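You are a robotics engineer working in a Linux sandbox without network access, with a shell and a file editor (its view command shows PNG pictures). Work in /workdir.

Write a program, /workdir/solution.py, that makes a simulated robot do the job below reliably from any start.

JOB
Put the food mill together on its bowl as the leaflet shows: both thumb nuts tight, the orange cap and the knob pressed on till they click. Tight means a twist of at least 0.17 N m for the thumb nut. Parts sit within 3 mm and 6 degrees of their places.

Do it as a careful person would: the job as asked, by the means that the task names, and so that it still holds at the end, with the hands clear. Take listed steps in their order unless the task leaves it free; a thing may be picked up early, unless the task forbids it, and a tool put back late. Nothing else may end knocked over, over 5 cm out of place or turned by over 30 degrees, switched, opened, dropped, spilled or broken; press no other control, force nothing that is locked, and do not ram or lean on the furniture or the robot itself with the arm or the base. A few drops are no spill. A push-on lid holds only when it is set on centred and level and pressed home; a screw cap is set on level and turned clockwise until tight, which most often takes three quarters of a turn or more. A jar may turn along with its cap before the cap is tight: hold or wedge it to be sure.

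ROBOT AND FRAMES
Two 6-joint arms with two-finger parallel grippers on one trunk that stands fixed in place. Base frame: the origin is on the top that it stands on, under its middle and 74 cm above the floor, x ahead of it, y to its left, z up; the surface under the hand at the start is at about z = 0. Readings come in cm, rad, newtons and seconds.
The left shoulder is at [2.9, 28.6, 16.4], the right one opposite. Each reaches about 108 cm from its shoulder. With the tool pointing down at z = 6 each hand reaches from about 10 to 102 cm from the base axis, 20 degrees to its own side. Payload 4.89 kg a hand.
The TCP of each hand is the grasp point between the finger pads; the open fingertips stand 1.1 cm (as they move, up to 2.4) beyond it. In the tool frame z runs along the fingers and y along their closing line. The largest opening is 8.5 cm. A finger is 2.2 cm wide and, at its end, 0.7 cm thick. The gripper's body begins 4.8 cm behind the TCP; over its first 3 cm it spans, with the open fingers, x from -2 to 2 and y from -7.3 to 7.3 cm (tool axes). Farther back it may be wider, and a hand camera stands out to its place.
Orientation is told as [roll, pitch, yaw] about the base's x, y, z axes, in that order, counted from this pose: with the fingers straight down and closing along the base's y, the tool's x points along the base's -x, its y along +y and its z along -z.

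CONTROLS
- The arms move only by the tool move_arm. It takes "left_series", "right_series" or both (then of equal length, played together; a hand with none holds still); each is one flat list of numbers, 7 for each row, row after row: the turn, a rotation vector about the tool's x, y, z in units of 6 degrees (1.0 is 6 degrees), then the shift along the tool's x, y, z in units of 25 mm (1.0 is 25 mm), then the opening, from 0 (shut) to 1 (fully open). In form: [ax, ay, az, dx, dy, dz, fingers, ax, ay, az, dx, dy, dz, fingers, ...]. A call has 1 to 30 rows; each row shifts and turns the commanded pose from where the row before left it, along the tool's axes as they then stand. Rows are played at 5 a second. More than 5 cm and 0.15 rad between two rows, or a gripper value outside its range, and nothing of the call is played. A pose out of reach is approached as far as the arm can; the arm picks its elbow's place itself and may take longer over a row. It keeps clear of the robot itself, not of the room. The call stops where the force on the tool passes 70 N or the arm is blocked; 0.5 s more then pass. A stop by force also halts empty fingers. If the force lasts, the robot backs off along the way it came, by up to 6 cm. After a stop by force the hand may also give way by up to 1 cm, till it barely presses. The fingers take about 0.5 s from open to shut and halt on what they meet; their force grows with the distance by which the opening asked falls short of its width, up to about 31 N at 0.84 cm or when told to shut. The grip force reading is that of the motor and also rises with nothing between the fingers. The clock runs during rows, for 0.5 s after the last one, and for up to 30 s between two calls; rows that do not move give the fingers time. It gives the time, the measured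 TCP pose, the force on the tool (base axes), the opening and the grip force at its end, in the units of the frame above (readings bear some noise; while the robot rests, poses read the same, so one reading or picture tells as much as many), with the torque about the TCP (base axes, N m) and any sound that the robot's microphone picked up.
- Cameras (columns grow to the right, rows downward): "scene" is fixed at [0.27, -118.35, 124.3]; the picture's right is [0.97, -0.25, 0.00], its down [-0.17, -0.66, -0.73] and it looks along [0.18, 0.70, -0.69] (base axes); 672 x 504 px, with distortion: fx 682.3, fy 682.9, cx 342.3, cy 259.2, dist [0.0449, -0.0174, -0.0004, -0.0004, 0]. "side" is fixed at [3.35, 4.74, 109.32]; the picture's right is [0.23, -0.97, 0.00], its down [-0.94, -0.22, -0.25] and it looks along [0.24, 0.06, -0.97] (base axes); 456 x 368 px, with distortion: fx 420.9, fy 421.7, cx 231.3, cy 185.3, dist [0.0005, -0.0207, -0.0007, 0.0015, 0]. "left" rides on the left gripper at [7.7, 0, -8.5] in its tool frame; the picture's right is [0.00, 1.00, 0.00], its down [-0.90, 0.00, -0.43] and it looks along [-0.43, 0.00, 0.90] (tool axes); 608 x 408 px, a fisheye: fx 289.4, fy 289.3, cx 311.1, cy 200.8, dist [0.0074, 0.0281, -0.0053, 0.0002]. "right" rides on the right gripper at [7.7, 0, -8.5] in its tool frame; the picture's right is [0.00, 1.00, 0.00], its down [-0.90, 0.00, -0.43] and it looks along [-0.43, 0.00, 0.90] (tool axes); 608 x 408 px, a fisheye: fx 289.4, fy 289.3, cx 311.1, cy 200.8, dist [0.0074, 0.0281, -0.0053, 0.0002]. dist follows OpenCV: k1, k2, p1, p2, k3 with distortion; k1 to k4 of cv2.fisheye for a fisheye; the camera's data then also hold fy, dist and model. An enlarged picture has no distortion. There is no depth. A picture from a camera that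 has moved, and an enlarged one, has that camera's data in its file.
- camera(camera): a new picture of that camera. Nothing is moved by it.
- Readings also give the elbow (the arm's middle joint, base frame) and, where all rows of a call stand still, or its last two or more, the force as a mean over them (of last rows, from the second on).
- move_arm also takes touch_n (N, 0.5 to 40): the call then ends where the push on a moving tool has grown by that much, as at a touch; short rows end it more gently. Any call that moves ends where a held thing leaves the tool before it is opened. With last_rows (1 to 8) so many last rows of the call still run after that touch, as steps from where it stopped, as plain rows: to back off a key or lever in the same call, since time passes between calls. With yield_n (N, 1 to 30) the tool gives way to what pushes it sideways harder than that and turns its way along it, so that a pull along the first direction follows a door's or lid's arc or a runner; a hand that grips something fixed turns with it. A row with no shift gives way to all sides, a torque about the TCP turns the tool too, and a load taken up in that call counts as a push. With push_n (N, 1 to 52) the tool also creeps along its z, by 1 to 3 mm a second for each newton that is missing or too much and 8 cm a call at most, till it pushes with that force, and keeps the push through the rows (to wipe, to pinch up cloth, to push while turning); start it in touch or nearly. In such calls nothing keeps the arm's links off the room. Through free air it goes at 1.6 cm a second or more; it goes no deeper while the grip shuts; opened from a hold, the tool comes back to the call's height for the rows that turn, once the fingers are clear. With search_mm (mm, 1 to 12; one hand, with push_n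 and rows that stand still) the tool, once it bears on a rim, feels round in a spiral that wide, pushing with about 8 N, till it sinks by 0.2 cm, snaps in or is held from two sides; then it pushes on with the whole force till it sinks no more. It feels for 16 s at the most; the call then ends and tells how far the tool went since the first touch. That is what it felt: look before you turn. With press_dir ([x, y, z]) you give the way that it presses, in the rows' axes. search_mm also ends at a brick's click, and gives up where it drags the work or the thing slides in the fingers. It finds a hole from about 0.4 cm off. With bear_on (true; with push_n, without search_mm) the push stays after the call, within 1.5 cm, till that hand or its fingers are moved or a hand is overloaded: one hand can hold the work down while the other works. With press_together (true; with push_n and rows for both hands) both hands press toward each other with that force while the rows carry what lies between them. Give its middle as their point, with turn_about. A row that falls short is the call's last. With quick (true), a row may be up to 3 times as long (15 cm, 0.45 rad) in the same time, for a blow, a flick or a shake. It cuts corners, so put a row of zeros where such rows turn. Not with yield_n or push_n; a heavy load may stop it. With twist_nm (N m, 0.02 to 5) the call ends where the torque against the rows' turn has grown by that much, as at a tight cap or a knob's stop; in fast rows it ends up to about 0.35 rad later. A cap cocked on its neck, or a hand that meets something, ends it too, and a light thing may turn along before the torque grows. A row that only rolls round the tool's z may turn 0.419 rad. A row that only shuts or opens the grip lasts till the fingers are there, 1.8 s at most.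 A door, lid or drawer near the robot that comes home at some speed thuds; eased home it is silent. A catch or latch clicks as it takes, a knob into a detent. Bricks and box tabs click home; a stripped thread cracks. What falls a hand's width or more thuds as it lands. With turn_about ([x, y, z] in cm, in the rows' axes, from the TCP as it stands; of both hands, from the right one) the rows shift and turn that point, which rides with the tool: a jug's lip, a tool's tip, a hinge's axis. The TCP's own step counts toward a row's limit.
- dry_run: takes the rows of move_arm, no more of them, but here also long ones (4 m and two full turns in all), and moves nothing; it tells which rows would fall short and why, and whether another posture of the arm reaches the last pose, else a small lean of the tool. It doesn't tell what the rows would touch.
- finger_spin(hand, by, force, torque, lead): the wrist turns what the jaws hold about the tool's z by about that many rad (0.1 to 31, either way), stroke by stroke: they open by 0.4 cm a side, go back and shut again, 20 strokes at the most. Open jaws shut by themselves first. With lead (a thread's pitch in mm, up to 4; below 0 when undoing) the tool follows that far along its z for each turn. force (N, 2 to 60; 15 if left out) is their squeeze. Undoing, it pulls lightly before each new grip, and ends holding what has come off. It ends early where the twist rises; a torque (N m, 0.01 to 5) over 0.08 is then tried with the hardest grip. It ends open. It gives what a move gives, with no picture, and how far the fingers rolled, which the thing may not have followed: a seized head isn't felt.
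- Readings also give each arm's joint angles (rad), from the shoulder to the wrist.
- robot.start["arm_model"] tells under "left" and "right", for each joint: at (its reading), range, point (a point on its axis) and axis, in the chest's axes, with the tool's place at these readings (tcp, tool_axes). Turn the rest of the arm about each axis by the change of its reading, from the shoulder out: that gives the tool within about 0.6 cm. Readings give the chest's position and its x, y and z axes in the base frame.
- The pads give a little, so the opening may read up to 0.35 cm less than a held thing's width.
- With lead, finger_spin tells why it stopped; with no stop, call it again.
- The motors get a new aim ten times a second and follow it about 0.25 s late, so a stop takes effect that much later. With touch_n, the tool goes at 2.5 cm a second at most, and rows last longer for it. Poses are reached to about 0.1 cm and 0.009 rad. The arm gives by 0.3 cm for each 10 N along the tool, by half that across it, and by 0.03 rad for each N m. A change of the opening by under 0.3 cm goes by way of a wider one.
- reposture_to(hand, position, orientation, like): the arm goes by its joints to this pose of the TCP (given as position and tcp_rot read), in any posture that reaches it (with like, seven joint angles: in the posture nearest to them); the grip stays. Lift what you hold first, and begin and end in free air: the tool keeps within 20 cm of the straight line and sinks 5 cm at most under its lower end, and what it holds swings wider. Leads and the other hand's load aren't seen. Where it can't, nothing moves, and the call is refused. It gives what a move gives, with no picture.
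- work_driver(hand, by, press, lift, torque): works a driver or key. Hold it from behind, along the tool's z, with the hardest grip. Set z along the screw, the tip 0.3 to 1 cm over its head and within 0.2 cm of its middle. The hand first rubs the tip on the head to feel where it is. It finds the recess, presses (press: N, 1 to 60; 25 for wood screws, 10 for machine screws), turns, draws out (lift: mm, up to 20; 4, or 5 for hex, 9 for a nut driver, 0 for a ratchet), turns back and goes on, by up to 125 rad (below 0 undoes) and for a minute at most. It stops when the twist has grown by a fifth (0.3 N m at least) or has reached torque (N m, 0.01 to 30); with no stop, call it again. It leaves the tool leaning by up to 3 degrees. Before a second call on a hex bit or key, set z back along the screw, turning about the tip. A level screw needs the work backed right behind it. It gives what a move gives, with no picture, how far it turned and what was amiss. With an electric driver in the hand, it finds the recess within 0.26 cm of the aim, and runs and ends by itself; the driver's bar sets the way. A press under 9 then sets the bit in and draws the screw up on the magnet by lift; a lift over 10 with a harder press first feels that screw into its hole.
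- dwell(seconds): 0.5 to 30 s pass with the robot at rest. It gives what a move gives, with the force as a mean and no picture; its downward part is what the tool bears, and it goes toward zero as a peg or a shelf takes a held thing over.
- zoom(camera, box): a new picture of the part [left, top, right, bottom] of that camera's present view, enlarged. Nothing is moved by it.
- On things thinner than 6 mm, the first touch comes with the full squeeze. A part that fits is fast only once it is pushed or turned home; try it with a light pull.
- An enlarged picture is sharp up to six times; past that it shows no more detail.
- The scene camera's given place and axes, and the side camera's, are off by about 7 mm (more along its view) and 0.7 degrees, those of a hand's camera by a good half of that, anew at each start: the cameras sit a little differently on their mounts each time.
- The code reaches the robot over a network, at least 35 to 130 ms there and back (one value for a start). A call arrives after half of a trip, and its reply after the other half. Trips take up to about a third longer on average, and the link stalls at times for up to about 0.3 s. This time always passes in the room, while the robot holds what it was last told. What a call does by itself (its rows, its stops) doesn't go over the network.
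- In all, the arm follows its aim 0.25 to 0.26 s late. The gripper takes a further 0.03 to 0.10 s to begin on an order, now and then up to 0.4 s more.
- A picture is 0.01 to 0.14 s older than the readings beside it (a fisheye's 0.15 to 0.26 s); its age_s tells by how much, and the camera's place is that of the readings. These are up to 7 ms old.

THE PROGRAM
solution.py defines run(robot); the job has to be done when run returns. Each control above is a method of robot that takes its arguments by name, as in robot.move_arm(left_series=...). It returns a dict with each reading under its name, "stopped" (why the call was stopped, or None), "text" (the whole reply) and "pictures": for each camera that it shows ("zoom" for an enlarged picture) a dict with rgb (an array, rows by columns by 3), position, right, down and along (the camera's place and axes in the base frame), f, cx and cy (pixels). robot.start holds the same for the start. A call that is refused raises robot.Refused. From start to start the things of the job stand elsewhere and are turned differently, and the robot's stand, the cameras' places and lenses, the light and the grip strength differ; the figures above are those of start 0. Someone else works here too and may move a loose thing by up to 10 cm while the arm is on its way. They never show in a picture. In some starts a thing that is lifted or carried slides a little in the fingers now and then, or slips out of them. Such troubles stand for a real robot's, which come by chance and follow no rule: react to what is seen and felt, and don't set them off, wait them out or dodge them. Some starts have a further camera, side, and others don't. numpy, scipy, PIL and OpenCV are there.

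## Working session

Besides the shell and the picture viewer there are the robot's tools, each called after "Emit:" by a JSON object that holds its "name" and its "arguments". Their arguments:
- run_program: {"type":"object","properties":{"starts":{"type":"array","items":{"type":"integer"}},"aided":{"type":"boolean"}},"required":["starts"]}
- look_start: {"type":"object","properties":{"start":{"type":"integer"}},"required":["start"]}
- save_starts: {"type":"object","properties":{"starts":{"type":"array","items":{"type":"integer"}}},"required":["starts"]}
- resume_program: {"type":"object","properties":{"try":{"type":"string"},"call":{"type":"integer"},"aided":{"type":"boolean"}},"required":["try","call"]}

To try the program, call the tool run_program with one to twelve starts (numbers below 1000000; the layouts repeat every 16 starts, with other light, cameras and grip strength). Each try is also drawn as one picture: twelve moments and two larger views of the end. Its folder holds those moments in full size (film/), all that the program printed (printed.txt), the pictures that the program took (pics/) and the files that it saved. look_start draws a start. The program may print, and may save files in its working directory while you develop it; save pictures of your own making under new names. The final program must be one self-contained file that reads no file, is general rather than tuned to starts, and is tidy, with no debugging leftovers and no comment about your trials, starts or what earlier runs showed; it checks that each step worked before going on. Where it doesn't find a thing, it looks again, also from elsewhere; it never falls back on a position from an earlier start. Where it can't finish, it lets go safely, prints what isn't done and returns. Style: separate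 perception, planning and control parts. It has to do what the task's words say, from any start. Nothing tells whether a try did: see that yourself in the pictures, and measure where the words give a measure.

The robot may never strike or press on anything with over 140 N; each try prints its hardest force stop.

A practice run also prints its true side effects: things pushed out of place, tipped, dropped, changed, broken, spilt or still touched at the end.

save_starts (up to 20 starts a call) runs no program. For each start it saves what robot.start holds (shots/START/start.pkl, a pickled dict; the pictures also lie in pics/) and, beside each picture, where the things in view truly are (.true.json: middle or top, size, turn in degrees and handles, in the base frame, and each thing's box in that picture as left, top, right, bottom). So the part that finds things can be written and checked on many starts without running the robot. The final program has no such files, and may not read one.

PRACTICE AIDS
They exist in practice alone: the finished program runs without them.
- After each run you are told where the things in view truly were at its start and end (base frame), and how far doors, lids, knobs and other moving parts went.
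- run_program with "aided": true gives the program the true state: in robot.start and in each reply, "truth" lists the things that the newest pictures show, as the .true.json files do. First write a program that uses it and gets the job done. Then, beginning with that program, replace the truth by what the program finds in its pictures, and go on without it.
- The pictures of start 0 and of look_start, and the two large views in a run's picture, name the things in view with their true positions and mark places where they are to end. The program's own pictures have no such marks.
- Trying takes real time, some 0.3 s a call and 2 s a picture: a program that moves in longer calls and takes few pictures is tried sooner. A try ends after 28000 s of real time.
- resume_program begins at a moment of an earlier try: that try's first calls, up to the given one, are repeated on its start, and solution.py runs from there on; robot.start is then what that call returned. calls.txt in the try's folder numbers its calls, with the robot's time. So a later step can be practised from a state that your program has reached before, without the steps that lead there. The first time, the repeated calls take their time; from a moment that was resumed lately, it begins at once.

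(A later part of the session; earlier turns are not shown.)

```bash
cd /workdir; cat src/s5_job.py | sed -n 420,808p
```

```text
            self.bench.park(hand.other)

    # Choices

    def spaces(self, hand, part, things=None):
        """The spaces in which the hand would take that part and would put it on."""
        bench = self.bench
        space = bench.space(hand, things).beside(hand.other.arm.all_balls(bench.parking(hand.other), FULL_OPENING))
        if part not in self.STEADIED or not bench.mounted:
            return space, space
        return space, space.beside(self.holder.arm.all_balls(bench.hopper.pose @ self.handle_grip, HANDLE_OPENING))

    def seat_of(self, thing):
        seat = thing.host.pose @ thing.seat
        if thing.part is HOPPER:
            return upright(seat[:3, 3], self.mill_yaw)
        return upright(seat[:3, 3], yaw_of(seat if thing.part is CRANK else self.bench.hopper.pose))

    def transfer(self, hand, thing):
        pitches = {NUT: (0,), HOPPER: PITCHES[:5]}.get(thing.part, PITCHES)
        return plan_transfer(*self.spaces(hand, thing.part), thing, self.seat_of(thing), pitches)

    def workers(self, thing):
        return [self.holder.other] if thing.part in self.STEADIED else self.bench.hands

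    def grip_costs(self, thing, things=None):
        """For each hand, what speaks against its best grip on the thing."""
        return {hand: plan_grip(self.spaces(hand, HOPPER, things)[0], thing).cost for hand in self.bench.hands}

    def choose_hand(self, thing):
        """The hand that can best put the thing on, or failing that best pick it up. None if neither can."""
        costs = {hand: self.transfer(hand, thing).cost for hand in self.workers(thing)}
        if not np.isfinite(min(costs.values())):
            costs = self.grip_costs(thing)
        hand = min(costs, key=lambda hand: (costs[hand], np.linalg.norm(thing.middle - hand.arm.base)))
        return hand if np.isfinite(costs[hand]) else None

    def can_slide_to(self, goal):
        bench = self.bench
        space = self.spaces(self.holder, HOPPER, bench.standing(*bench.mill))[0]
        return can_slide(space, bench.hopper.pose, goal, self.handle_grip)

    def choose_place_aside(self, thing):
        """Where to slide the hopper so that the thing can be gripped with room to spare, or None."""
        bench = self.bench
        best = np.inf, None
        for cost, goal in places_aside(bench.hopper.pose, thing.middle):
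            if cost + 20 < best[0] and self.can_slide_to(goal):
                move = shift(*unit(thing.middle - goal[:3, 3]) * [1, 1, 0]) @ goal @ inverse(bench.hopper.pose)
                things = [*bench.standing(*bench.mill), *(replace(part, pose=move @ part.pose) for part in bench.mill)]
                cost += min(self.grip_costs(thing, things).values())
                best = min(best, (cost, goal), key=lambda entry: entry[0])
        return best[1]

    def choose_layout(self):
        """Chooses which way the mill is to face and which hand is to hold its handle."""
        bench = self.bench
        loose = [thing for thing in bench.things[2:] if thing.pose is not None]
        to_left = sum(thing.middle[1] - bench.bowl.middle[1] for thing in loose if thing.part in self.STEADIED) < 0
        best = np.inf, None
        for rank, holder in enumerate(bench.hands if to_left else bench.hands[::-1]):
            for swing in np.radians([0, 20, -20, 10, -10, 32, -32, 45, -45, 70, -70, 95, -95]):
                cost = 35 * rank + 25 * abs(swing)
                if cost + 20 < best[0]:
                    self.holder, self.mill_yaw = holder, swing + np.pi * (holder is bench.left)
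                    cost += self.layout_cost(loose, best[0] - cost)
                    best = min(best, (cost, (holder, self.mill_yaw, self.handle_grip)), key=lambda entry: entry[0])
        if best[1] is None:
            raise Trouble("there is no room for the mill on the bowl")
        self.holder, self.mill_yaw, self.handle_grip = best[1]

    def layout_cost(self, loose, limit):
        """What speaks against the layout. Counting stops at the limit."""
        bench = self.bench
        placed = Thing(HOPPER, pose=self.seat_of(bench.hopper))
        cloud = as_balls(apply(placed.pose, HOPPER.mesh.cloud[::10]), 0)
        if bench.space(self.holder, bench.standing(bench.hopper, bench.bowl)).gaps_of(cloud).min() < 0.5:
            return np.inf
        spaces = {hand: self.spaces(hand, HOPPER, [*bench.standing(bench.hopper), placed])[0] for hand in bench.hands}
        self.handle_grip, room = plan_hold(spaces[self.holder], spaces[self.holder.other], placed.pose)
        cramped = max(8 - apply(placed.pose @ self.handle_grip, -Arm.TOOL * UP)[0], 0)
        cost = 100 * (0.6 - room) + 1000 * max(-room, 0) + 5 * cramped
        if cost < limit:
            cost += min(300, *(self.transfer(hand, bench.hopper).cost for hand in bench.hands))
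        for thing in loose:
            if cost < limit and np.linalg.norm((thing.middle - placed.middle)[:2]) < 25:
                cost += min(400, *(plan_grip(spaces[hand], thing).cost for hand in bench.hands))
        return cost

    # Steps

    def build_up_to(self, last):
        """Puts on, in their order, all parts up to this one that are not in their places."""
        parts = self.bench.things[1:self.bench.things.index(last) + 1]
        while pending := [thing for thing in parts if not thing.seated]:
            self.put_on(pending[0])

    def put_on(self, thing):
        """Does for one part whatever is still to be done, and checks it."""
        bench, part = self.bench, thing.part
        if thing.pose is None and bench.mounted:
            thing.pose = self.seat_of(thing)  # not being on the bench, it may have fallen into its place
        if thing.pose is None or thing.host.pose is None:
            raise Trouble("it was not found")
        if part is HOPPER and not thing.sits():
            self.prepare_bowl()
        if thing.sits(part.travel if part in FASTENERS else 0.3) or thing.fast and thing.raised:
            hand = self.return_to(thing)
        else:
            hand = self.bring(thing)
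        if part is NUT:
            self.screw_tight(hand, thing)
        self.let_go_of_handle()
        self.make_way(hand)
        if part in (CAP, KNOB):
            self.click(hand, thing)
        self.check(hand, thing)

    def prepare_bowl(self):
        """Measures the bowl while the hands are still free, and chooses how the mill is to stand on it."""
        bench = self.bench
        if not bench.mounted:
            hand = bench.left if bench.bowl.middle[1] > 0 else bench.right
            self.make_way(hand)
            bench.locate(hand, bench.bowl)
            bench.bowl.pose = upright([*bench.bowl.middle[:2], 0])
        self.choose_layout()

    def bring(self, thing):
        """Takes the thing to its seat. The fingers stay round a nut, and let go of anything else."""
        hand, transfer = self.take(thing)
        if thing.part in self.STEADIED:
            self.hold_handle()
        self.insert(hand, self.line_up(hand, transfer.goal))
        if thing.part is NUT:
            thing.pose, thing.fast, hand.held = hand.pose @ hand.held_at, True, None
        else:
            self.handling.release(hand)
        return hand

    def return_to(self, thing):
        """Comes back to a thing that is on its post. The fingers go round a nut."""
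        bench, hand = self.bench, self.holder.other
        self.make_way(hand)
        if thing.part in FASTENERS:
            views = bench.inspect(hand, thing)
            if not thing.sits(thing.part.travel):
                raise Trouble("it has come off its post")
        if thing.part is NUT:
            self.hold_handle()
            transfer = plan_grip(bench.space(hand), thing, straight=True)
            if not np.isfinite(transfer.cost):
                raise Trouble("it cannot be gripped")
            self.handling.reach(hand, thing, transfer.grip, views)
        return hand

    def take(self, thing):
        """Picks the thing up so that it can go on the mill, first moving it to a better place if need be."""
        bench = self.bench

        def suits(frame):
            moved = replace(thing, pose=frame)
            if moved.fallen:
                return min(self.grip_costs(moved).values()) < REGRIP_COST
            return any(np.isfinite(self.transfer(worker, moved).cost) for worker in self.workers(thing))

        for _ in range(5):
            if self.mill_home is None and (hand := self.choose_hand(thing)):
                self.make_way(hand)
                views = bench.locate(hand, thing)
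                transfer = self.transfer(hand, thing) if hand in self.workers(thing) else Transfer(np.inf)
                if np.isfinite(transfer.cost):
                    self.handling.pick(hand, thing, transfer.grip, views)
                    return hand, transfer
                if self.handling.move(hand, thing, views, (thing.middle + bench.bowl.middle) / 2, suits):
                    continue
            self.dig_out(thing)
        raise Trouble("it cannot be gripped")

    def dig_out(self, thing):
        """Gets a thing out from close beside the mill, which is slid aside for that and then back again."""
        bench = self.bench

        def is_clear(frame):
            return np.linalg.norm((frame - home)[:2, 3]) > self.ELBOW_ROOM

        home = bench.hopper.pose if self.mill_home is None else self.mill_home
        if self.mill_home is None and (not bench.hopper.seated or thing.raised or is_clear(thing.pose)):
            raise Trouble("it cannot be gripped")
        if not is_clear(thing.pose):
            if (goal := self.choose_place_aside(thing)) is not None:
                self.mill_home = home
                self.slide_mill(goal)
            costs = self.grip_costs(thing)
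            hand = min(costs, key=costs.get)
            self.make_way(hand)
            if not self.handling.move(hand, thing, bench.locate(hand, thing), bench.parking(hand)[:3, 3], is_clear):
                raise Trouble("it is too close to the mill to be gripped")
        way_back = steps_between(bench.hopper.pose, home, 1.0, 0.1)
        if (goal := next(filter(self.can_slide_to, way_back[::-1]), None)) is not None:
            self.slide_mill(goal)
        self.mill_home = None

    def slide_mill(self, goal):
        """Slides the mill over the bench by its handle, until the hopper has this pose."""
        bench, hand = self.bench, self.holder
        self.make_way(hand)
        self.hold_handle()
        grip = inverse(bench.hopper.pose) @ hand.pose
        hand.play([frame @ grip for frame in steps_between(bench.hopper.pose, goal, 0.4, 0.03)], touch_n=20)
        bench.move_mill(hand.pose @ inverse(grip))
        self.let_go_of_handle()
        self.check(hand, bench.hopper)

    def hold_handle(self):
        """Steadies the mill by its handle, which also tells exactly which way it faces."""
        hand, bench = self.holder, self.bench
        near = bench.hopper.pose @ self.handle_grip @ shift(z=-HANDLE_STAND_OFF)
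        if bench.space(hand).gaps(np.array([near, near @ shift(z=HANDLE_STAND_OFF)]), HANDLE_OPENING).min() < 0.3:
            bench.park(hand.other)
        bench.go(hand, near, HANDLE_OPENING)
        if not bench.glance(hand, (0, -6, 6)):
            raise Trouble("the mill is not where it was")
        self.holding = hand
        tool = bench.hopper.pose @ self.handle_grip
        if hand.line(tool @ shift(z=-1), touch_n=5) or hand.line(tool, touch_n=5):
            raise Trouble("the fingers met something on the way to the handle")
        hand.set_opening(0)
        if abs(hand.width - HANDLE_WIDTH) > 0.45:
            raise Trouble("the fingers did not close on the handle")
        bench.move_mill(upright(bench.hopper.pose[:3, 3], yaw_of(hand.pose @ inverse(self.handle_grip))))

    def let_go_of_handle(self):
        if self.holding:
            self.holding, hand = None, self.holding
            hand.set_opening(HANDLE_OPENING)
            hand.line(hand.pose @ shift(z=-HANDLE_STAND_OFF))

    def line_up(self, hand, goal):
        """Brings the held thing over its seat. Returns its goal as seen from there."""
        bench, thing = self.bench, hand.held
        guide = thing.guide
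        spin = turn(z=yaw_of(goal) - yaw_of(self.seat_of(thing)))

        def hover():
            bench.go(hand, shift(z=thing.part.travel + HOVER) @ self.seat_of(thing) @ spin @ inverse(hand.held_at))
            if not self.handling.watch_load(hand):
                raise Trouble("it cannot be made out in the fingers")

        hover()
        if guide is bench.bowl:
            if not bench.bowl_is_there(hand):
                raise Trouble("the bowl is no longer where it was")
        elif not bench.glance(hand, (0, 0, 6), may_turn=not self.holding) and not self.holding:
            bench.inspect(hand)
            hover()
        if guide not in (bench.bowl, bench.hopper):
            view = hand.look(apply(guide.pose, thing.post), 3.0, pause=0)
            spread = [0.15, 0.15, 1e-3, 1e-3, 1e-3, 1e-3]
            frame, shares = fit_pose(guide.part, guide.pose, [view], spread, 0.25, bench.standing(guide))
            if shares[0] > bench.GOOD_SHARE:
                guide.pose = frame
        goal = self.seat_of(thing) @ spin
        goal[:2, 3] = apply(guide.pose, thing.post)[:2]
        if bench.space(hand).gaps(goal @ inverse(hand.held_at), hand.width)[0] < -0.1:
            raise Trouble("it has slid too far in the fingers")
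        return goal

    def insert(self, hand, goal):
        """Lowers the held thing to its seat. Where it catches, it is lifted and tried a little to the side."""
        thing = hand.held
        stages = [(goal, 0.0, self.PROBES)]
        if thing.part is BRIDGE:
            on_studs = pose(self.seat_of(thing)[:3, 3], goal[:3, :3])
            stages = [(goal, 1.6, self.PROBES), (on_studs, 0.0, self.STUD_PROBES)]
        height = thing.part.travel + 0.4
        for aim, until, probes in stages:
            for x, y, yaw in probes:
                hand.creep_to(shift(x, y, height) @ aim @ turn(z=yaw) @ inverse(hand.held_at), hand.held_at[:3, 3])
                touched = hand.feel_down(height - until + (0 if until else 0.5))
                height = (hand.pose @ hand.held_at)[2, 3] - goal[2, 3]
                through = height < max(0.45, 0 if touched else until + 0.3) or "snap" in self.bench.sounds
                if self.thread_takes(hand) if thing.part is NUT else through:
                    break
                height += 0.35
            else:
                raise Trouble("it does not go down to its seat")

    @staticmethod
    def thread_takes(hand):
        """Gives the held nut a first turn, and tries it with a light pull."""
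        start = hand.pose
        room = Arm.ROLL_LIMIT - hand.arm.states(start[None])[0, 5]
        hand.press(3, [start @ turn(z=angle) for angle in np.linspace(0, min(2.0, room), 11)[1:]])
        if hand.line(shift(z=0.4) @ hand.pose, stride=0.1, touch_n=3):
            return True
        hand.line(shift(z=0.5) @ start)
        return False

    def screw_tight(self, hand, nut):
        """Spins the nut down until the wrist feels enough twist, and then gives it a little more."""
        if not any(hand.spin(31, self.SNUG) for _ in range(4)):
            raise Trouble("it does not get tight")
        hand.spin(1.0, self.TIGHT)
        nut.pose = self.seat_of(nut)
        hand.line(hand.pose @ shift(z=-stand_off(NUT)))

    def listen(self, thing):
        """Takes in what was heard while working on the thing.

        A pop is first put down to the cap, which a push on the knob can lever off.
        """
        bench, cap, knob = self.bench, self.bench.cap, self.bench.knob
        while bench.sounds:
            if bench.sounds.pop(0) == "snap":
                (cap if thing.fast else thing).fast = True
            else:
                popped = cap if cap.fast else knob
                popped.fast = popped.seated = False

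    def click(self, hand, thing):
        """Makes the cap or the knob click, unless it already has."""
        knob = self.bench.knob
        self.listen(thing)
        for _ in range(2):
            if not thing.fast:
                self.press_on(hand, thing)
                self.listen(thing)
        if not thing.fast and knob.fast:  # the cap has no click left to give, so the pop was the knob's
            thing.fast, knob.fast, knob.seated = True, False, False
        if not thing.fast:
            raise Trouble("it does not click")

    def press_on(self, hand, thing):
        """Presses the cap or the knob with the shut fingertips, harder and harder, until something is heard."""
        bench = self.bench
        top = apply(thing.pose, (0, 0, thing.part.mesh.high[2]))
        tools = np.array([upright(top, yaw) @ turn(y=pitch) @ FINGERS_DOWN @ shift(z=-fingertip(0))
                          for pitch in np.radians([0, 15, -15, 30, -30]) for yaw in np.radians(range(0, 360, 15))])
        gaps = bench.space(hand, bench.standing(thing)).gaps(tools, 0)
        outward = thing.host.pose[:3, 0] * [1, 1, 0]
        costs = np.abs(hand.arm.states(tools)[:, 5]) + 20 * np.maximum(1 - gaps, 0) + 40 * (1 + tools[:, 2, 2])
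        tool = tools[np.argmin(costs)]
        bench.go(hand, shift(z=1.5) @ tool, opening=0.0)
        hand.creep_to(shift(z=0.5) @ tool)
        hand.feel_down(1.2, touch=2, stride=0.1)
        steps = [(force, 0.0) for force in (4, 8, 12, 16)] if thing.part is CAP else [(2.5, 0.08)] * 6 + [(4, 0.0)]
        for force, slide in steps:
            if bench.sounds:
                break
            hand.press(force, [shift(*slide * outward) @ hand.pose] * 4)
        hand.line(shift(z=2.5) @ hand.pose, stride=0.6)

    def check(self, hand, *things):
        """Makes sure from two sides that the things sit in their places."""
        self.bench.inspect(hand, *things)
        for thing in things:
            thing.seated = thing.sits(0.5 if thing.part in (CAP, KNOB) else 0.3)
        for thing in things:
            if not thing.seated:
                raise Trouble(f"the {thing.part.name} does not sit in its place")
            if thing.part is HOPPER:
                thing.pose = upright((thing.host.pose @ thing.seat)[:3, 3], yaw_of(thing.pose))

    def check_all(self):
        """Looks once more at what holds the mill together, after mending what an earlier look found amiss."""
        bench = self.bench
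        self.build_up_to(bench.knob)
        self.make_way(self.holder.other)
        self.check(self.holder.other, *(thing for thing in bench.things if thing.part in FASTENERS))
        self.listen(bench.knob)
        if not bench.cap.fast:
            raise Trouble("the cap has come off")


def run(robot):
    job = Job(robot)
    try:
        job.run()
    except SETBACKS as trouble:
        print(f"Stopped: {trouble}.")
    for _ in range(3):
        try:
            job.free_hands()
            break
        except SETBACKS as trouble:
            print(f"While letting go: {trouble}.")
    undone = [thing.part.name for thing in job.bench.things[1:] if not thing.seated]
    print(f"Not done: {', '.join(undone)}." if undone else "The mill is assembled.")
```

```bash
cd /workdir; cat src/s4_ctrl.py; cat dev/wrap.py; cat dev/trace.py; cat dev/traces.py; cat dev/sum.sh
```

```text
# =============================================================================
# Control: moving, gripping, feeling and taking pictures
# =============================================================================

class Hand:
    """One arm with its gripper and camera. Each move starts from the measured pose."""

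    def __init__(self, robot, side, sounds):
        self.robot, self.side, self.sounds = robot, side, sounds
        start = robot.start
        self.arm = Arm(np.add(start["chest position"], start["arm_model"][side]["point"][0]))
        self.lens = start["pictures"][side]
        self.optics = Optics()
        self.other = None
        self.opening = FULL_OPENING
        self.held = self.held_width = None
        self.held_at = None  # the held thing's pose in the tool frame
        self.taken = None  # a copy of the held thing as it was before it was picked up
        self.read(start)

    def read(self, reply):
        rotation = Rotation.from_euler("xyz", reply[f"{self.side}_tcp_rot"]).as_matrix()
        self.pose = pose(reply[f"{self.side}_position"], rotation) @ FINGERS_DOWN
        self.width = reply[f"{self.side}_gripper_width"]

    def call(self, control, **arguments):
        """Calls one of the robot's controls and takes in what the reply tells."""
        try:
            reply = getattr(self.robot, control)(**arguments)
        except self.robot.Refused as refusal:
            raise Trouble(f"a call was refused: {refusal}") from refusal
        self.sounds += re.findall("snap|pop", str(reply.get("heard")))
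        if "time" in reply:
            self.read(reply)
            self.other.read(reply)
            self.check_grip(reply)
            self.other.check_grip(reply)
        return reply

    def check_grip(self, reply):
        left_tool = f"({self.side} hand): the held thing left" in (reply.get("stopped") or "")
        if self.held and (left_tool or self.width < self.held_width / 2):
            thing, self.held = self.held, None
            raise Trouble(f"the {thing.part.name} slipped out of the fingers")

    @property
    def span(self):
        """How far apart the fingers are or are about to be."""
        return max(self.opening, self.width)

    @property
    def load(self):
        """Points in the tool frame that have to be kept clear along with the hand."""
        if self.held:
            cloud = self.held.part.mesh.cloud
            points = apply(self.held_at, cloud[::len(cloud) // 200 + 1])
            return np.concatenate([points, points[::2] - SAG * self.pose[2, :3]])
        return finger_gap(self.span)

    @property
    def balls(self):
        return [group[0] for group in self.arm.balls(self.pose[None], self.span)[0]]

    def send(self, tools, **options):
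        """One call that moves through the tool poses, with a row for each."""
        steps = [inverse(before) @ after for before, after in zip([self.pose, *tools], tools)]
        rows = [[*turn_vector(step) / np.radians(6), *step[:3, 3] / 2.5, self.opening / FULL_OPENING] for step in steps]
        return self.call("move_arm", **{f"{self.side}_series": np.ravel(rows).tolist()}, **options)

    def play(self, tools, **options):
        """Moves through the tool poses. Returns why the move was stopped, or None.

        Where the arm falls short, it goes back a little the way it came.
        """
        way = [self.pose, *tools]
        for first in range(0, len(tools), 30):
            reply = self.send(tools[first:first + 30], **options)
            if any("out of reach" in key for key in reply):
                reached = np.argmin(np.abs(way - self.pose).sum((1, 2)))
                self.send(steps_between(self.pose, way[max(reached - 2, 0)], 2.0, 0.1))
                raise Trouble(f"the {self.side} arm fell short")
            if reply["stopped"]:
                return reply["stopped"]
        return None

    def line(self, goal, stride=2.0, **options):
        """Moves straight to the goal, by at most `stride` cm a row."""
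        return self.play(steps_between(self.pose, goal, stride, 0.1), **options)

    def follow(self, corners):
        """Moves along a planned route, pausing at its corners."""
        stride = 3.0 if self.held else 4.4
        tools = steps_between(self.pose, self.arm.tools(corners[:1])[0], stride, 0.135)
        for first, second in zip(corners, corners[1:]):
            fine = self.arm.tools(between(first, second, 0.5))
            steps = [inverse(a) @ b for a, b in zip(fine, fine[1:])]
            pace = max(max(np.linalg.norm(s[:3, 3]) / stride, np.linalg.norm(turn_vector(s)) / 0.135) for s in steps)
            count = int(pace * len(steps)) + 1
            tools += [*self.arm.tools(np.linspace(first, second, count + 1)[1:]), fine[-1]]
        if stopped := self.play(tools):
            raise Trouble(f"the {self.side} arm was stopped: {stopped}")

    def rest(self, seconds=0.5):
        self.call("dwell", seconds=seconds)

    def creep_to(self, goal, point=(0, 0, 2), steps=3):
        """Closes in on the goal along the tool's z so that a point of the tool is lined up.

        Every move ends a little off at random, so the sideways misses are averaged over the steps.
        """
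        if np.linalg.norm(turn_vector(inverse(self.pose) @ goal)) > 0.008:
            turned = shift(*apply(self.pose, point) - apply(goal, point)) @ goal
            self.play([*steps_between(self.pose, turned, 1.0, 0.05), turned])
        for step in range(steps):
            miss = apply(goal, point) - apply(self.pose, point)
            gain = np.array([1 / (step + 1), 1 / (step + 1), 1 / (steps - step)])
            aim = shift(*gain * miss) @ self.pose
            self.play([*steps_between(self.pose, aim, 1.0, 0.05), aim])

    def feel_down(self, depth, touch=3.0, stride=0.3):
        """Goes down by that much at the most, and tells whether something was touched."""
        return bool(self.line(shift(z=-depth) @ self.pose, stride, touch_n=touch))

    def press(self, force, tools=None, **options):
        """Pushes straight down with that force, standing still or going through the tool poses."""
        down = (-UP @ self.pose[:3, :3]).tolist()
        return self.play(tools or [self.pose] * 4, push_n=force, press_dir=down, **options)

    def spin(self, by, torque):
        """Turns a nut stroke by stroke, and tells whether the torque was reached."""
        reply = self.call("finger_spin", hand=self.side, by=by, force=15, lead=1.0, torque=torque)
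        self.opening = self.width
        return "torque asked for" in (reply["stopped"] or "")

    def set_opening(self, width):
        self.opening = float(np.clip(width, 0, FULL_OPENING))
        self.play([self.pose] * 3)

    def look(self, point, radius, pause=0.5, at_load=False):
        """An enlarged picture of what lies within the radius of the point."""
        if pause:
            self.rest(pause)
        x, y, z = apply(inverse(self.pose @ self.optics.mount), point)
        lens = self.lens
        angle = np.arctan2(np.hypot(x, y), z)
        pixel = np.array([lens["cx"], lens["cy"]]) + lens["f"] * angle * unit(np.array([x, y]))
        half = np.clip(lens["f"] * np.arctan2(radius, np.linalg.norm([x, y, z])), 40, 200)
        size = np.array(lens["rgb"].shape[1::-1]) - 1
        pixel = np.clip(pixel, half, size - half)
        box = np.round([*(pixel - half), *(pixel + half)]).astype(int).tolist()
        picture = self.call("zoom", camera=self.side, box=box)["pictures"]["zoom"]
        axes = Rotation.from_matrix(np.column_stack([picture[k] for k in ("right", "down", "along")]))
        tool = pose(self.pose[:3, 3], axes.as_matrix() @ CAMERA_MOUNT[:3, :3].T)
        arms = np.concatenate([*self.balls[:2], *self.other.balls])
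        screen = [apply(tool, hand_mesh(self.width).triangles)]
        if self.held and not at_load:
            screen.append(apply(tool @ self.held_at, self.held.part.mesh.triangles))
        return View(picture, tool, self.optics, np.concatenate(screen), arms)


# ---- development wrapper ----
import pickle, time, traceback, resource
np.set_printoptions(precision=3, suppress=True, linewidth=170)
def show(T): return '['+' '.join('%.2f'%x for x in T[:3,3])+'] lean(%.1f %.1f) yaw %.1f'%(*np.degrees(T[:2,2]),np.degrees(yaw_of(T)))
def err(T): return 'd[%.3f %.3f %.3f] r[%.2f %.2f %.2f]'%(*T[:3,3],*np.degrees(turn_vector(T)))
def pack(r):
    r=dict(r)
    if r.get('pictures'):
        r['pictures']={k:dict(p,rgb=None) for k,p in r['pictures'].items()}
    return r
class Recorder:
    def __init__(s,robot):
        s._r=robot; s.start=robot.start; s.Refused=robot.Refused; s.log=[('start',{},pack(robot.start))]; s.last=robot.start; s.truth={}; s.note(robot.start); s.pics=0
    def note(s,r):
        for n in {t['name'] for t in r.get('truth',[]) or []}: s.truth[n]=[t for t in r['truth'] if t['name']==n]
    def __getattr__(s,name):
        def call(**k):
            r=getattr(s._r,name)(**k); s.log.append((name,k,pack(r))); s.note(r)
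            if 'time' in r: s.last=r
            if r.get('pictures'): s.pics+=1
            if r.get('heard'): say('HEARD',r['heard'])
            if r.get('stopped') and not any(w in r['stopped'] for w in ('as much as was asked','twist')): say('STOPPED',name,r['stopped'])
            return r
        return call
_run=run
def run(robot):
    global REC
    REC=rec=Recorder(robot); t=time.process_time(); w=time.time()
    try: _run(rec)
    except Exception: print(traceback.format_exc()[-900:])
    finally:
        pickle.dump(rec.log,open('log.pkl','wb')); print('calls',len(rec.log),'pics',rec.pics,'cpu %.0f'%(time.process_time()-t),'wall %.0f'%(time.time()-w),'MB',resource.getrusage(0).ru_maxrss//1024)

# ---- tracing ----
NAMES={'puree bowl':BOWL,'mill hopper':HOPPER,'sieve disc':SIEVE,'mill paddle':PADDLE,'spacer sleeve':SLEEVE,'bridge bar':BRIDGE,'thumb nut':NUT,'mill crank':CRANK,'shaft cap':CAP,'crank knob':KNOB,'hopper tray':LARGE_TRAY,'crank tray':SMALL_TRAY}
TRACE=open('trace.txt','w')
def say(*a):
    print('#%d t%.0f'%(len(REC.log)-1,REC.last['time']),*a,file=TRACE,flush=True)
def vs_truth(part,frame):
    if frame is None: return 'None'
    ts=[t for n,p in NAMES.items() if p is part for t in REC.truth.get(n,[])]
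    m=apply(frame,part.mesh.middle)
    if not ts: return show(frame)
    t=min(ts,key=lambda t:np.linalg.norm(np.array(t['centre'])-m))
    return show(frame)+' err[%.2f %.2f %.2f] dyaw %.1f tilt %.1f'%(*(m-t['centre']),np.degrees(wrap(yaw_of(frame)-np.radians(t['yaw']),part.period or 1e-9)),t['tilt'])
def brief(x):
    if isinstance(x,Hand): return x.side
    if isinstance(x,Thing): return x.part.name
    if isinstance(x,Part): return x.name
    if isinstance(x,np.ndarray) and x.shape==(4,4): return show(x)
    if isinstance(x,(float,np.floating)): return '%.2f'%x
    if isinstance(x,(bool,np.bool_,int,str,type(None))): return str(x)[:60]
    if isinstance(x,tuple): return '('+' '.join(map(brief,x))+')'
    return '.'
def traced(cls,name,after=None,enter=False):
    raw=cls.__dict__.get(name)
    if raw is None: return
    static=isinstance(raw,staticmethod); f=raw.__func__ if static else raw
    def g(*a,**k):
        head=name+'('+','.join(brief(x) for x in (a if static else a[1:]))+')'
        if enter: say('>',head)
        try: r=f(*a,**k)
        except Trouble as e:
            say('!',head,e); raise
        say(head,'->',brief(r),after(*a,**k) if after else '')
        return r
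    setattr(cls,name,staticmethod(g) if static else g)
def thing_state(t): return '%s %s sc%.2f'%(t.part.name,vs_truth(t.part,t.pose),t.score)
def load_state(h): return 'w%.2f held %s'%(h.width,vs_truth(h.held.part,h.pose@h.held_at)) if h.held else 'w%.2f'%h.width
exec(TRACES)
_print=print
def print(*a,**k):
    if 'file' in k or str(a[0]).startswith(('calls','Not done','The mill','Traceback')) or 'Error' in str(a[0]): _print(*a,**k)
    if 'file' not in k: say('PRINT',*a)
def F(h): return 'F%s'%np.round(REC.last[h.side+'_wrist_force'],1)
traced(Bench,'calibrate',lambda b,h,v:err(inverse(CAMERA_MOUNT)@h.optics.mount)+' '+thing_state(b.bowl))
traced(Bench,'take_stock',lambda b,*a:'room %.1f %.1f %.1f\n    '%(b.room.back,b.room.left,b.room.right)+'\n    '.join(thing_state(t) for t in b.things+b.trays),True)
traced(Bench,'locate',lambda b,h,t:thing_state(t))
traced(Bench,'glance',lambda b,h,p,**k:thing_state(b.hopper))
traced(Bench,'refit',lambda b,t,*a,**k:t.part.name+' was '+vs_truth(t.part,t.pose))
traced(Bench,'follow_trays',lambda b,*a:' | '.join(vs_truth(t.part,t.pose).split('yaw',1)[-1] for t in b.trays))
traced(Bench,'follow_crank',lambda b,*a:thing_state(b.crank))
traced(Bench,'inspect',lambda b,h,*ts:' | '.join(thing_state(t) for t in {b.hopper,*ts}))
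traced(Handling,'pick',lambda s,h,t,*a:load_state(h),True)
traced(Handling,'watch_load',lambda h:load_state(h))
traced(Handling,'set_down',None,True)
traced(Job,'choose_layout',lambda j:'%s %.0f'%(j.holder.side,np.degrees(j.mill_yaw)))
traced(Job,'put_on',None,True)
traced(Job,'hold_handle',lambda j:'w%.2f %s %s'%(j.holder.width,F(j.holder),thing_state(j.bench.hopper)))
traced(Job,'line_up',lambda j,h,g:load_state(h))
traced(Job,'insert',lambda j,h,g:load_state(h))
traced(Job,'thread_takes')
traced(Job,'press_on',None,True)
traced(Job,'return_to')
traced(Job,'free_hands',None,True)
traced(Job,'check',lambda j,h,*ts:' | '.join(err(inverse(t.host.pose@t.seat)@t.pose) for t in ts))
traced(Hand,'feel_down',lambda h,*a,**k:'z%.2f %s '%(h.pose[2,3],F(h))+(show(h.pose@h.held_at) if h.held else '')+' '+' '.join(h.sounds))
traced(Hand,'press',lambda h,*a,**k:'z%.2f %s '%(h.pose[2,3],F(h))+' '.join(h.sounds))
traced(Hand,'spin',lambda h,*a,**k:'z%.2f %s'%(h.pose[2,3],REC.last.get('fingers rolled')))
traced(Job,'dig_out',None,True)
traced(Job,'choose_place_aside',lambda j,t:'from '+show(j.bench.hopper.pose))
traced(Job,'slide_mill',lambda j,g:thing_state(j.bench.hopper),True)
# usage: sum.sh <run prefix>; troubles and retries of each start
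for d in $(ls -d /workdir/runs/${1}* | sort -V); do echo "== $(basename $d) $(tail -1 $d/printed.txt) feel_downs $(grep -c feel_down $d/trace.txt) stock $(grep -c '> take_stock' $d/trace.txt) setdowns $(grep -c '> set_down' $d/trace.txt) $(grep -o 'choose_layout() -> None.*' $d/trace.txt | cut -c25- | tr '\n' ' ')"; grep -E 'PRINT|pop' $d/trace.txt | grep -v 'PRINT calls' | cut -c1-${W:-160} | head -${N:-8}; done
```

Emit:
{"name": "run_program", "arguments": {"starts": [51,54,48,49,55,56], "aided": true}}

```text
start 51: the program ran to its end; ended at 1062 s after 539 calls; force stops 0; side effects: none; picture: runs/039_start51/film.png
truly, at the start (base frame, cm): puree bowl middle [27.5, 8.0, 3.5], turned -18.0 degrees; mill hopper middle [38.4, 44.4, 4.6], turned -95.0 degrees; sieve disc middle [33.5, 30.8, 1.7], turned -95.0 degrees; mill paddle middle [42.8, 7.5, 4.7], turned -51.0 degrees; spacer sleeve middle [43.9, -26.8, 2.2], turned -76.0 degrees; bridge bar middle [35.0, -18.0, 1.6], turned -90.0 degrees; mill crank middle [50.0, -20.0, 1.7], turned 5.0 degrees; thumb nut middle [12.7, -12.9, 0.8], turned -19.0 degrees; thumb nut middle [40.0, -9.3, 1.2], turned -119.0 degrees; shaft cap middle [47.3, -34.7, 0.8], turned -160.0 degrees; crank knob middle [22.7, -14.6, 1.7], turned -10.0 degrees; food mill leaflet middle [62.5, 7.4, 13.3], turned -91.0 degrees; crank tray middle [38.0, -18.0, 1.2], turned -90.0 degrees; hopper tray middle [38.3, 39.2, 0.6], turned -95.0 degrees
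truly, at the end (base frame, cm): puree bowl middle [27.6, 7.8, 3.5], turned -19.0 degrees; mill hopper middle [28.8, 10.8, 9.4], turned 159.0 degrees; sieve disc middle [27.8, 7.5, 6.9], turned -131.0 degrees; mill paddle middle [28.8, 7.2, 10.6], turned 159.0 degrees; spacer sleeve middle [27.6, 7.6, 10.4], turned -21.0 degrees; bridge bar middle [27.6, 7.7, 12.5], turned 159.0 degrees; mill crank middle [25.4, 8.5, 14.1], turned 159.0 degrees; thumb nut middle [34.8, 4.9, 13.6], turned -77.0 degrees; thumb nut middle [20.4, 10.3, 13.6], turned -124.0 degrees; shaft cap middle [27.6, 7.6, 15.1], turned -93.0 degrees; crank knob middle [23.2, 9.3, 15.7], turned 16.0 degrees; hopper tray middle [38.3, 39.2, 0.6], turned -95.0 degrees; crank tray middle [38.0, -18.0, 1.2], turned -90.0 degrees; folded yellow baby t-shirt middle [27.0, -65.5, 3.0], turned -89.0 degrees; folded yellow baby t-shirt middle [27.8, -65.2, 1.0], turned -91.0 degrees
The mill is assembled.
calls 540 pics 149 cpu 37 wall 2170 MB 351

start 54: the program ran to its end; ended at 1175 s after 604 calls; force stops 0; side effects: none; picture: runs/039_start54/film.png
truly, at the start (base frame, cm): puree bowl middle [37.8, 5.6, 3.5], turned -121.0 degrees; mill hopper middle [38.5, 38.1, 4.6], turned -90.0 degrees; sieve disc middle [34.8, 24.1, 1.7], turned -90.0 degrees; mill paddle middle [18.8, -22.6, 4.7], turned 143.0 degrees; spacer sleeve middle [40.0, -20.4, 2.2], turned 62.0 degrees; bridge bar middle [35.0, -23.0, 1.6], turned -90.0 degrees; mill crank middle [57.5, -25.8, 1.2], turned 174.0 degrees; thumb nut middle [25.9, 8.0, 0.8], turned -58.0 degrees; thumb nut middle [30.2, -7.5, 0.8], turned 39.0 degrees; shaft cap middle [36.3, -37.1, 0.8], turned 140.0 degrees; crank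 knob middle [30.9, -40.3, 1.7], turned 57.0 degrees; food mill leaflet middle [62.2, 6.7, 13.3], turned -89.0 degrees; crank tray middle [38.0, -23.0, 1.2], turned -90.0 degrees; hopper tray middle [38.8, 32.9, 0.6], turned -90.0 degrees
truly, at the end (base frame, cm): puree bowl middle [37.9, 5.5, 3.5], turned -121.0 degrees; mill hopper middle [39.2, 8.5, 9.4], turned 159.0 degrees; sieve disc middle [38.1, 5.3, 6.9], turned -112.0 degrees; mill paddle middle [39.2, 4.8, 10.6], turned 158.0 degrees; spacer sleeve middle [38.1, 5.3, 10.4], turned 55.0 degrees; bridge bar middle [38.0, 5.3, 12.5], turned 158.0 degrees; mill crank middle [35.8, 6.2, 14.1], turned 158.0 degrees; thumb nut middle [30.8, 8.1, 13.6], turned -130.0 degrees; thumb nut middle [45.2, 2.5, 13.6], turned 1.0 degrees; shaft cap middle [38.0, 5.3, 15.2], turned -94.0 degrees; crank knob middle [33.6, 7.0, 15.6], turned 126.0 degrees; hopper tray middle [38.8, 32.9, 0.6], turned -90.0 degrees; crank tray middle [38.0, -23.0, 1.2], turned -90.0 degrees; folded yellow baby t-shirt middle [27.0, -70.5, 3.0], turned -89.0 degrees; folded yellow baby t-shirt middle [27.8, -70.2, 1.0], turned -91.0 degrees
The mill is assembled.
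calls 605 pics 169 cpu 55 wall 2277 MB 351

start 48: the program ran to its end; ended at 1047 s after 525 calls; force stops 0; side effects: none; picture: runs/039_start48/film.png
truly, at the start (base frame, cm): puree bowl middle [27.5, 8.9, 3.5], turned 100.0 degrees; mill hopper middle [42.8, 44.4, 4.6], turned 131.0 degrees; sieve disc middle [35.6, 24.8, 1.7], turned -90.0 degrees; mill paddle middle [12.3, -10.9, 4.7], turned 161.0 degrees; spacer sleeve middle [25.8, -35.4, 1.8], turned -9.0 degrees; bridge bar middle [35.0, -18.0, 1.6], turned -90.0 degrees; mill crank middle [42.7, 1.8, 1.2], turned -59.0 degrees; thumb nut middle [50.6, -18.3, 0.8], turned 64.0 degrees; thumb nut middle [44.4, 12.8, 0.8], turned -160.0 degrees; shaft cap middle [30.6, -34.2, 0.8], turned 89.0 degrees; crank knob middle [26.9, -2.2, 1.7], turned 168.0 degrees; crank tray middle [38.0, -18.0, 1.2], turned -90.0 degrees; hopper tray middle [39.6, 33.7, 0.6], turned -90.0 degrees; food mill leaflet middle [62.5, 7.4, 13.3], turned -91.0 degrees
truly, at the end (base frame, cm): puree bowl middle [27.6, 9.0, 3.5], turned 100.0 degrees; mill hopper middle [29.4, 11.9, 9.4], turned 148.0 degrees; sieve disc middle [27.6, 8.9, 6.9], turned -165.0 degrees; mill paddle middle [28.7, 8.4, 10.6], turned 150.0 degrees; spacer sleeve middle [27.6, 9.0, 10.4], turned 65.0 degrees; bridge bar middle [27.7, 8.9, 12.5], turned 148.0 degrees; mill crank middle [25.6, 10.1, 14.1], turned 150.0 degrees; thumb nut middle [34.2, 4.9, 13.6], turned -95.0 degrees; thumb nut middle [21.1, 13.0, 13.6], turned 174.0 degrees; shaft cap middle [27.6, 9.0, 15.1], turned 163.0 degrees; crank knob middle [23.6, 11.3, 15.7], turned -149.0 degrees; hopper tray middle [39.6, 33.7, 0.6], turned -90.0 degrees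; crank tray middle [38.0, -18.0, 1.2], turned -90.0 degrees; folded yellow baby t-shirt middle [27.0, -65.5, 3.0], turned -89.0 degrees; folded yellow baby t-shirt middle [27.8, -65.2, 1.0], turned -91.0 degrees
The mill is assembled.
calls 526 pics 145 cpu 54 wall 2042 MB 351

start 49: the program ran to its end; ended at 983 s after 513 calls; force stops 0; side effects: none; picture: runs/039_start49/film.png
truly, at the start (base frame, cm): puree bowl middle [22.8, 7.1, 3.5], turned -18.0 degrees; mill hopper middle [37.1, 39.5, 4.6], turned -95.0 degrees; sieve disc middle [32.4, 25.9, 1.7], turned -95.0 degrees; mill paddle middle [46.0, -32.5, 5.1], turned 11.0 degrees; spacer sleeve middle [40.4, -24.1, 2.2], turned -68.0 degrees; bridge bar middle [35.0, -23.0, 1.6], turned -90.0 degrees; mill crank middle [42.7, 4.0, 1.2], turned 179.0 degrees; thumb nut middle [20.5, -24.6, 0.8], turned 101.0 degrees; thumb nut middle [22.8, -10.4, 0.8], turned 26.0 degrees; shaft cap middle [47.3, -9.4, 0.8], turned -148.0 degrees; crank knob middle [19.5, -32.5, 1.7], turned -109.0 degrees; crank tray middle [38.0, -23.0, 1.2], turned -90.0 degrees; food mill leaflet middle [61.9, 1.5, 13.3], turned -92.0 degrees; hopper tray middle [37.1, 34.3, 0.6], turned -95.0 degrees
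truly, at the end (base frame, cm): puree bowl middle [22.8, 7.1, 3.5], turned -19.0 degrees; mill hopper middle [23.8, 10.3, 9.4], turned 160.0 degrees; sieve disc middle [22.6, 7.1, 6.9], turned -145.0 degrees; mill paddle middle [23.6, 6.7, 10.6], turned 159.0 degrees; spacer sleeve middle [22.5, 7.1, 10.4], turned -14.0 degrees; bridge bar middle [22.6, 7.1, 12.5], turned 160.0 degrees; mill crank middle [20.3, 7.9, 14.1], turned 159.0 degrees; thumb nut middle [29.9, 4.5, 13.6], turned 103.0 degrees; thumb nut middle [15.4, 9.7, 13.6], turned 38.0 degrees; shaft cap middle [22.5, 7.1, 15.2], turned 163.0 degrees; crank knob middle [18.1, 8.7, 15.7], turned -84.0 degrees; hopper tray middle [37.1, 34.3, 0.6], turned -95.0 degrees; crank tray middle [38.0, -23.0, 1.2], turned -90.0 degrees; folded yellow baby t-shirt middle [27.0, -70.5, 3.0], turned -89.0 degrees; folded yellow baby t-shirt middle [27.8, -70.2, 1.0], turned -91.0 degrees
The mill is assembled.
calls 514 pics 144 cpu 35 wall 2032 MB 351

start 55: the program ran to its end; ended at 960 s after 500 calls; force stops 0; side effects: none; picture: runs/039_start55/film.png
truly, at the start (base frame, cm): puree bowl middle [27.0, 4.3, 3.5], turned -131.0 degrees; mill hopper middle [35.5, 42.7, 4.6], turned 154.0 degrees; sieve disc middle [33.8, 23.0, 1.7], turned -85.0 degrees; mill paddle middle [42.5, -16.3, 5.1], turned -90.0 degrees; spacer sleeve middle [51.9, -24.7, 1.8], turned 16.0 degrees; bridge bar middle [35.0, -23.0, 1.6], turned -90.0 degrees; mill crank middle [29.4, -40.4, 1.2], turned -32.0 degrees; thumb nut middle [19.7, -19.6, 0.8], turned 85.0 degrees; thumb nut middle [21.8, -9.4, 0.8], turned -140.0 degrees; shaft cap middle [23.5, -20.1, 0.8], turned -3.0 degrees; crank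 knob middle [40.1, -4.2, 1.7], turned 157.0 degrees; food mill leaflet middle [62.5, 2.1, 13.3], turned -91.0 degrees; crank tray middle [38.0, -23.0, 1.2], turned -90.0 degrees; hopper tray middle [37.0, 32.1, 0.6], turned -85.0 degrees
truly, at the end (base frame, cm): puree bowl middle [27.3, 4.2, 3.5], turned -130.0 degrees; mill hopper middle [27.4, 7.6, 9.4], turned -179.0 degrees; sieve disc middle [27.4, 4.1, 6.9], turned -114.0 degrees; mill paddle middle [28.5, 4.0, 10.6], turned 179.0 degrees; spacer sleeve middle [27.3, 4.0, 10.4], turned 60.0 degrees; bridge bar middle [27.4, 4.1, 12.5], turned -179.0 degrees; mill crank middle [25.0, 4.0, 14.1], turned 179.0 degrees; thumb nut middle [19.7, 4.0, 13.6], turned 78.0 degrees; thumb nut middle [35.1, 4.3, 13.6], turned -173.0 degrees; shaft cap middle [27.4, 4.0, 15.2], turned 11.0 degrees; crank knob middle [22.6, 4.1, 15.6], turned 159.0 degrees; hopper tray middle [37.0, 32.1, 0.6], turned -85.0 degrees; crank tray middle [38.0, -23.0, 1.2], turned -90.0 degrees; folded yellow baby t-shirt middle [27.0, -70.5, 3.0], turned -89.0 degrees; folded yellow baby t-shirt middle [27.8, -70.2, 1.0], turned -91.0 degrees
The mill is assembled.
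calls 501 pics 141 cpu 34 wall 2019 MB 351

start 56: the program ran to its end; ended at 1107 s after 548 calls; force stops 0; side effects: none; picture: runs/039_start56/film.png
truly, at the start (base frame, cm): puree bowl middle [28.7, 13.7, 3.5], turned 146.0 degrees; mill hopper middle [33.3, 46.2, 4.6], turned -93.0 degrees; sieve disc middle [28.8, 32.5, 1.7], turned -93.0 degrees; mill paddle middle [41.7, -7.5, 5.1], turned 177.0 degrees; spacer sleeve middle [42.4, 6.4, 1.8], turned 47.0 degrees; bridge bar middle [30.0, -13.0, 1.6], turned -90.0 degrees; mill crank middle [16.7, -1.1, 1.2], turned -55.0 degrees; thumb nut middle [15.8, -13.1, 0.8], turned 127.0 degrees; thumb nut middle [45.3, -17.0, 0.8], turned -124.0 degrees; shaft cap middle [39.6, -19.7, 1.2], turned -58.0 degrees; crank knob middle [41.4, 14.5, 1.7], turned 135.0 degrees; hopper tray middle [33.4, 41.0, 0.6], turned -93.0 degrees; food mill leaflet middle [57.6, 10.9, 13.3], turned -90.0 degrees; crank tray middle [33.0, -13.0, 1.2], turned -90.0 degrees
truly, at the end (base frame, cm): puree bowl middle [28.6, 13.8, 3.5], turned 147.0 degrees; mill hopper middle [28.6, 10.3, 9.4], turned 2.0 degrees; sieve disc middle [28.4, 13.8, 6.9], turned -133.0 degrees; mill paddle middle [27.2, 13.8, 10.6], turned 1.0 degrees; spacer sleeve middle [28.4, 13.8, 10.4], turned 50.0 degrees; bridge bar middle [28.5, 13.8, 12.5], turned 2.0 degrees; mill crank middle [30.8, 13.9, 14.1], turned 1.0 degrees; thumb nut middle [36.2, 14.0, 13.6], turned -138.0 degrees; thumb nut middle [20.8, 13.5, 13.6], turned 165.0 degrees; shaft cap middle [28.4, 13.8, 15.2], turned -42.0 degrees; crank knob middle [33.2, 14.0, 15.6], turned -162.0 degrees; hopper tray middle [33.4, 41.0, 0.6], turned -93.0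 degrees; folded yellow baby t-shirt middle [22.0, -60.5, 3.0], turned -89.0 degrees; folded yellow baby t-shirt middle [22.8, -60.2, 1.0], turned -91.0 degrees; crank tray middle [33.0, -13.0, 1.2], turned -90.0 degrees; food mill leaflet middle [57.6, 10.9, 13.3], turned -90.0 degrees
The mill is assembled.
calls 549 pics 144 cpu 54 wall 2211 MB 351
```

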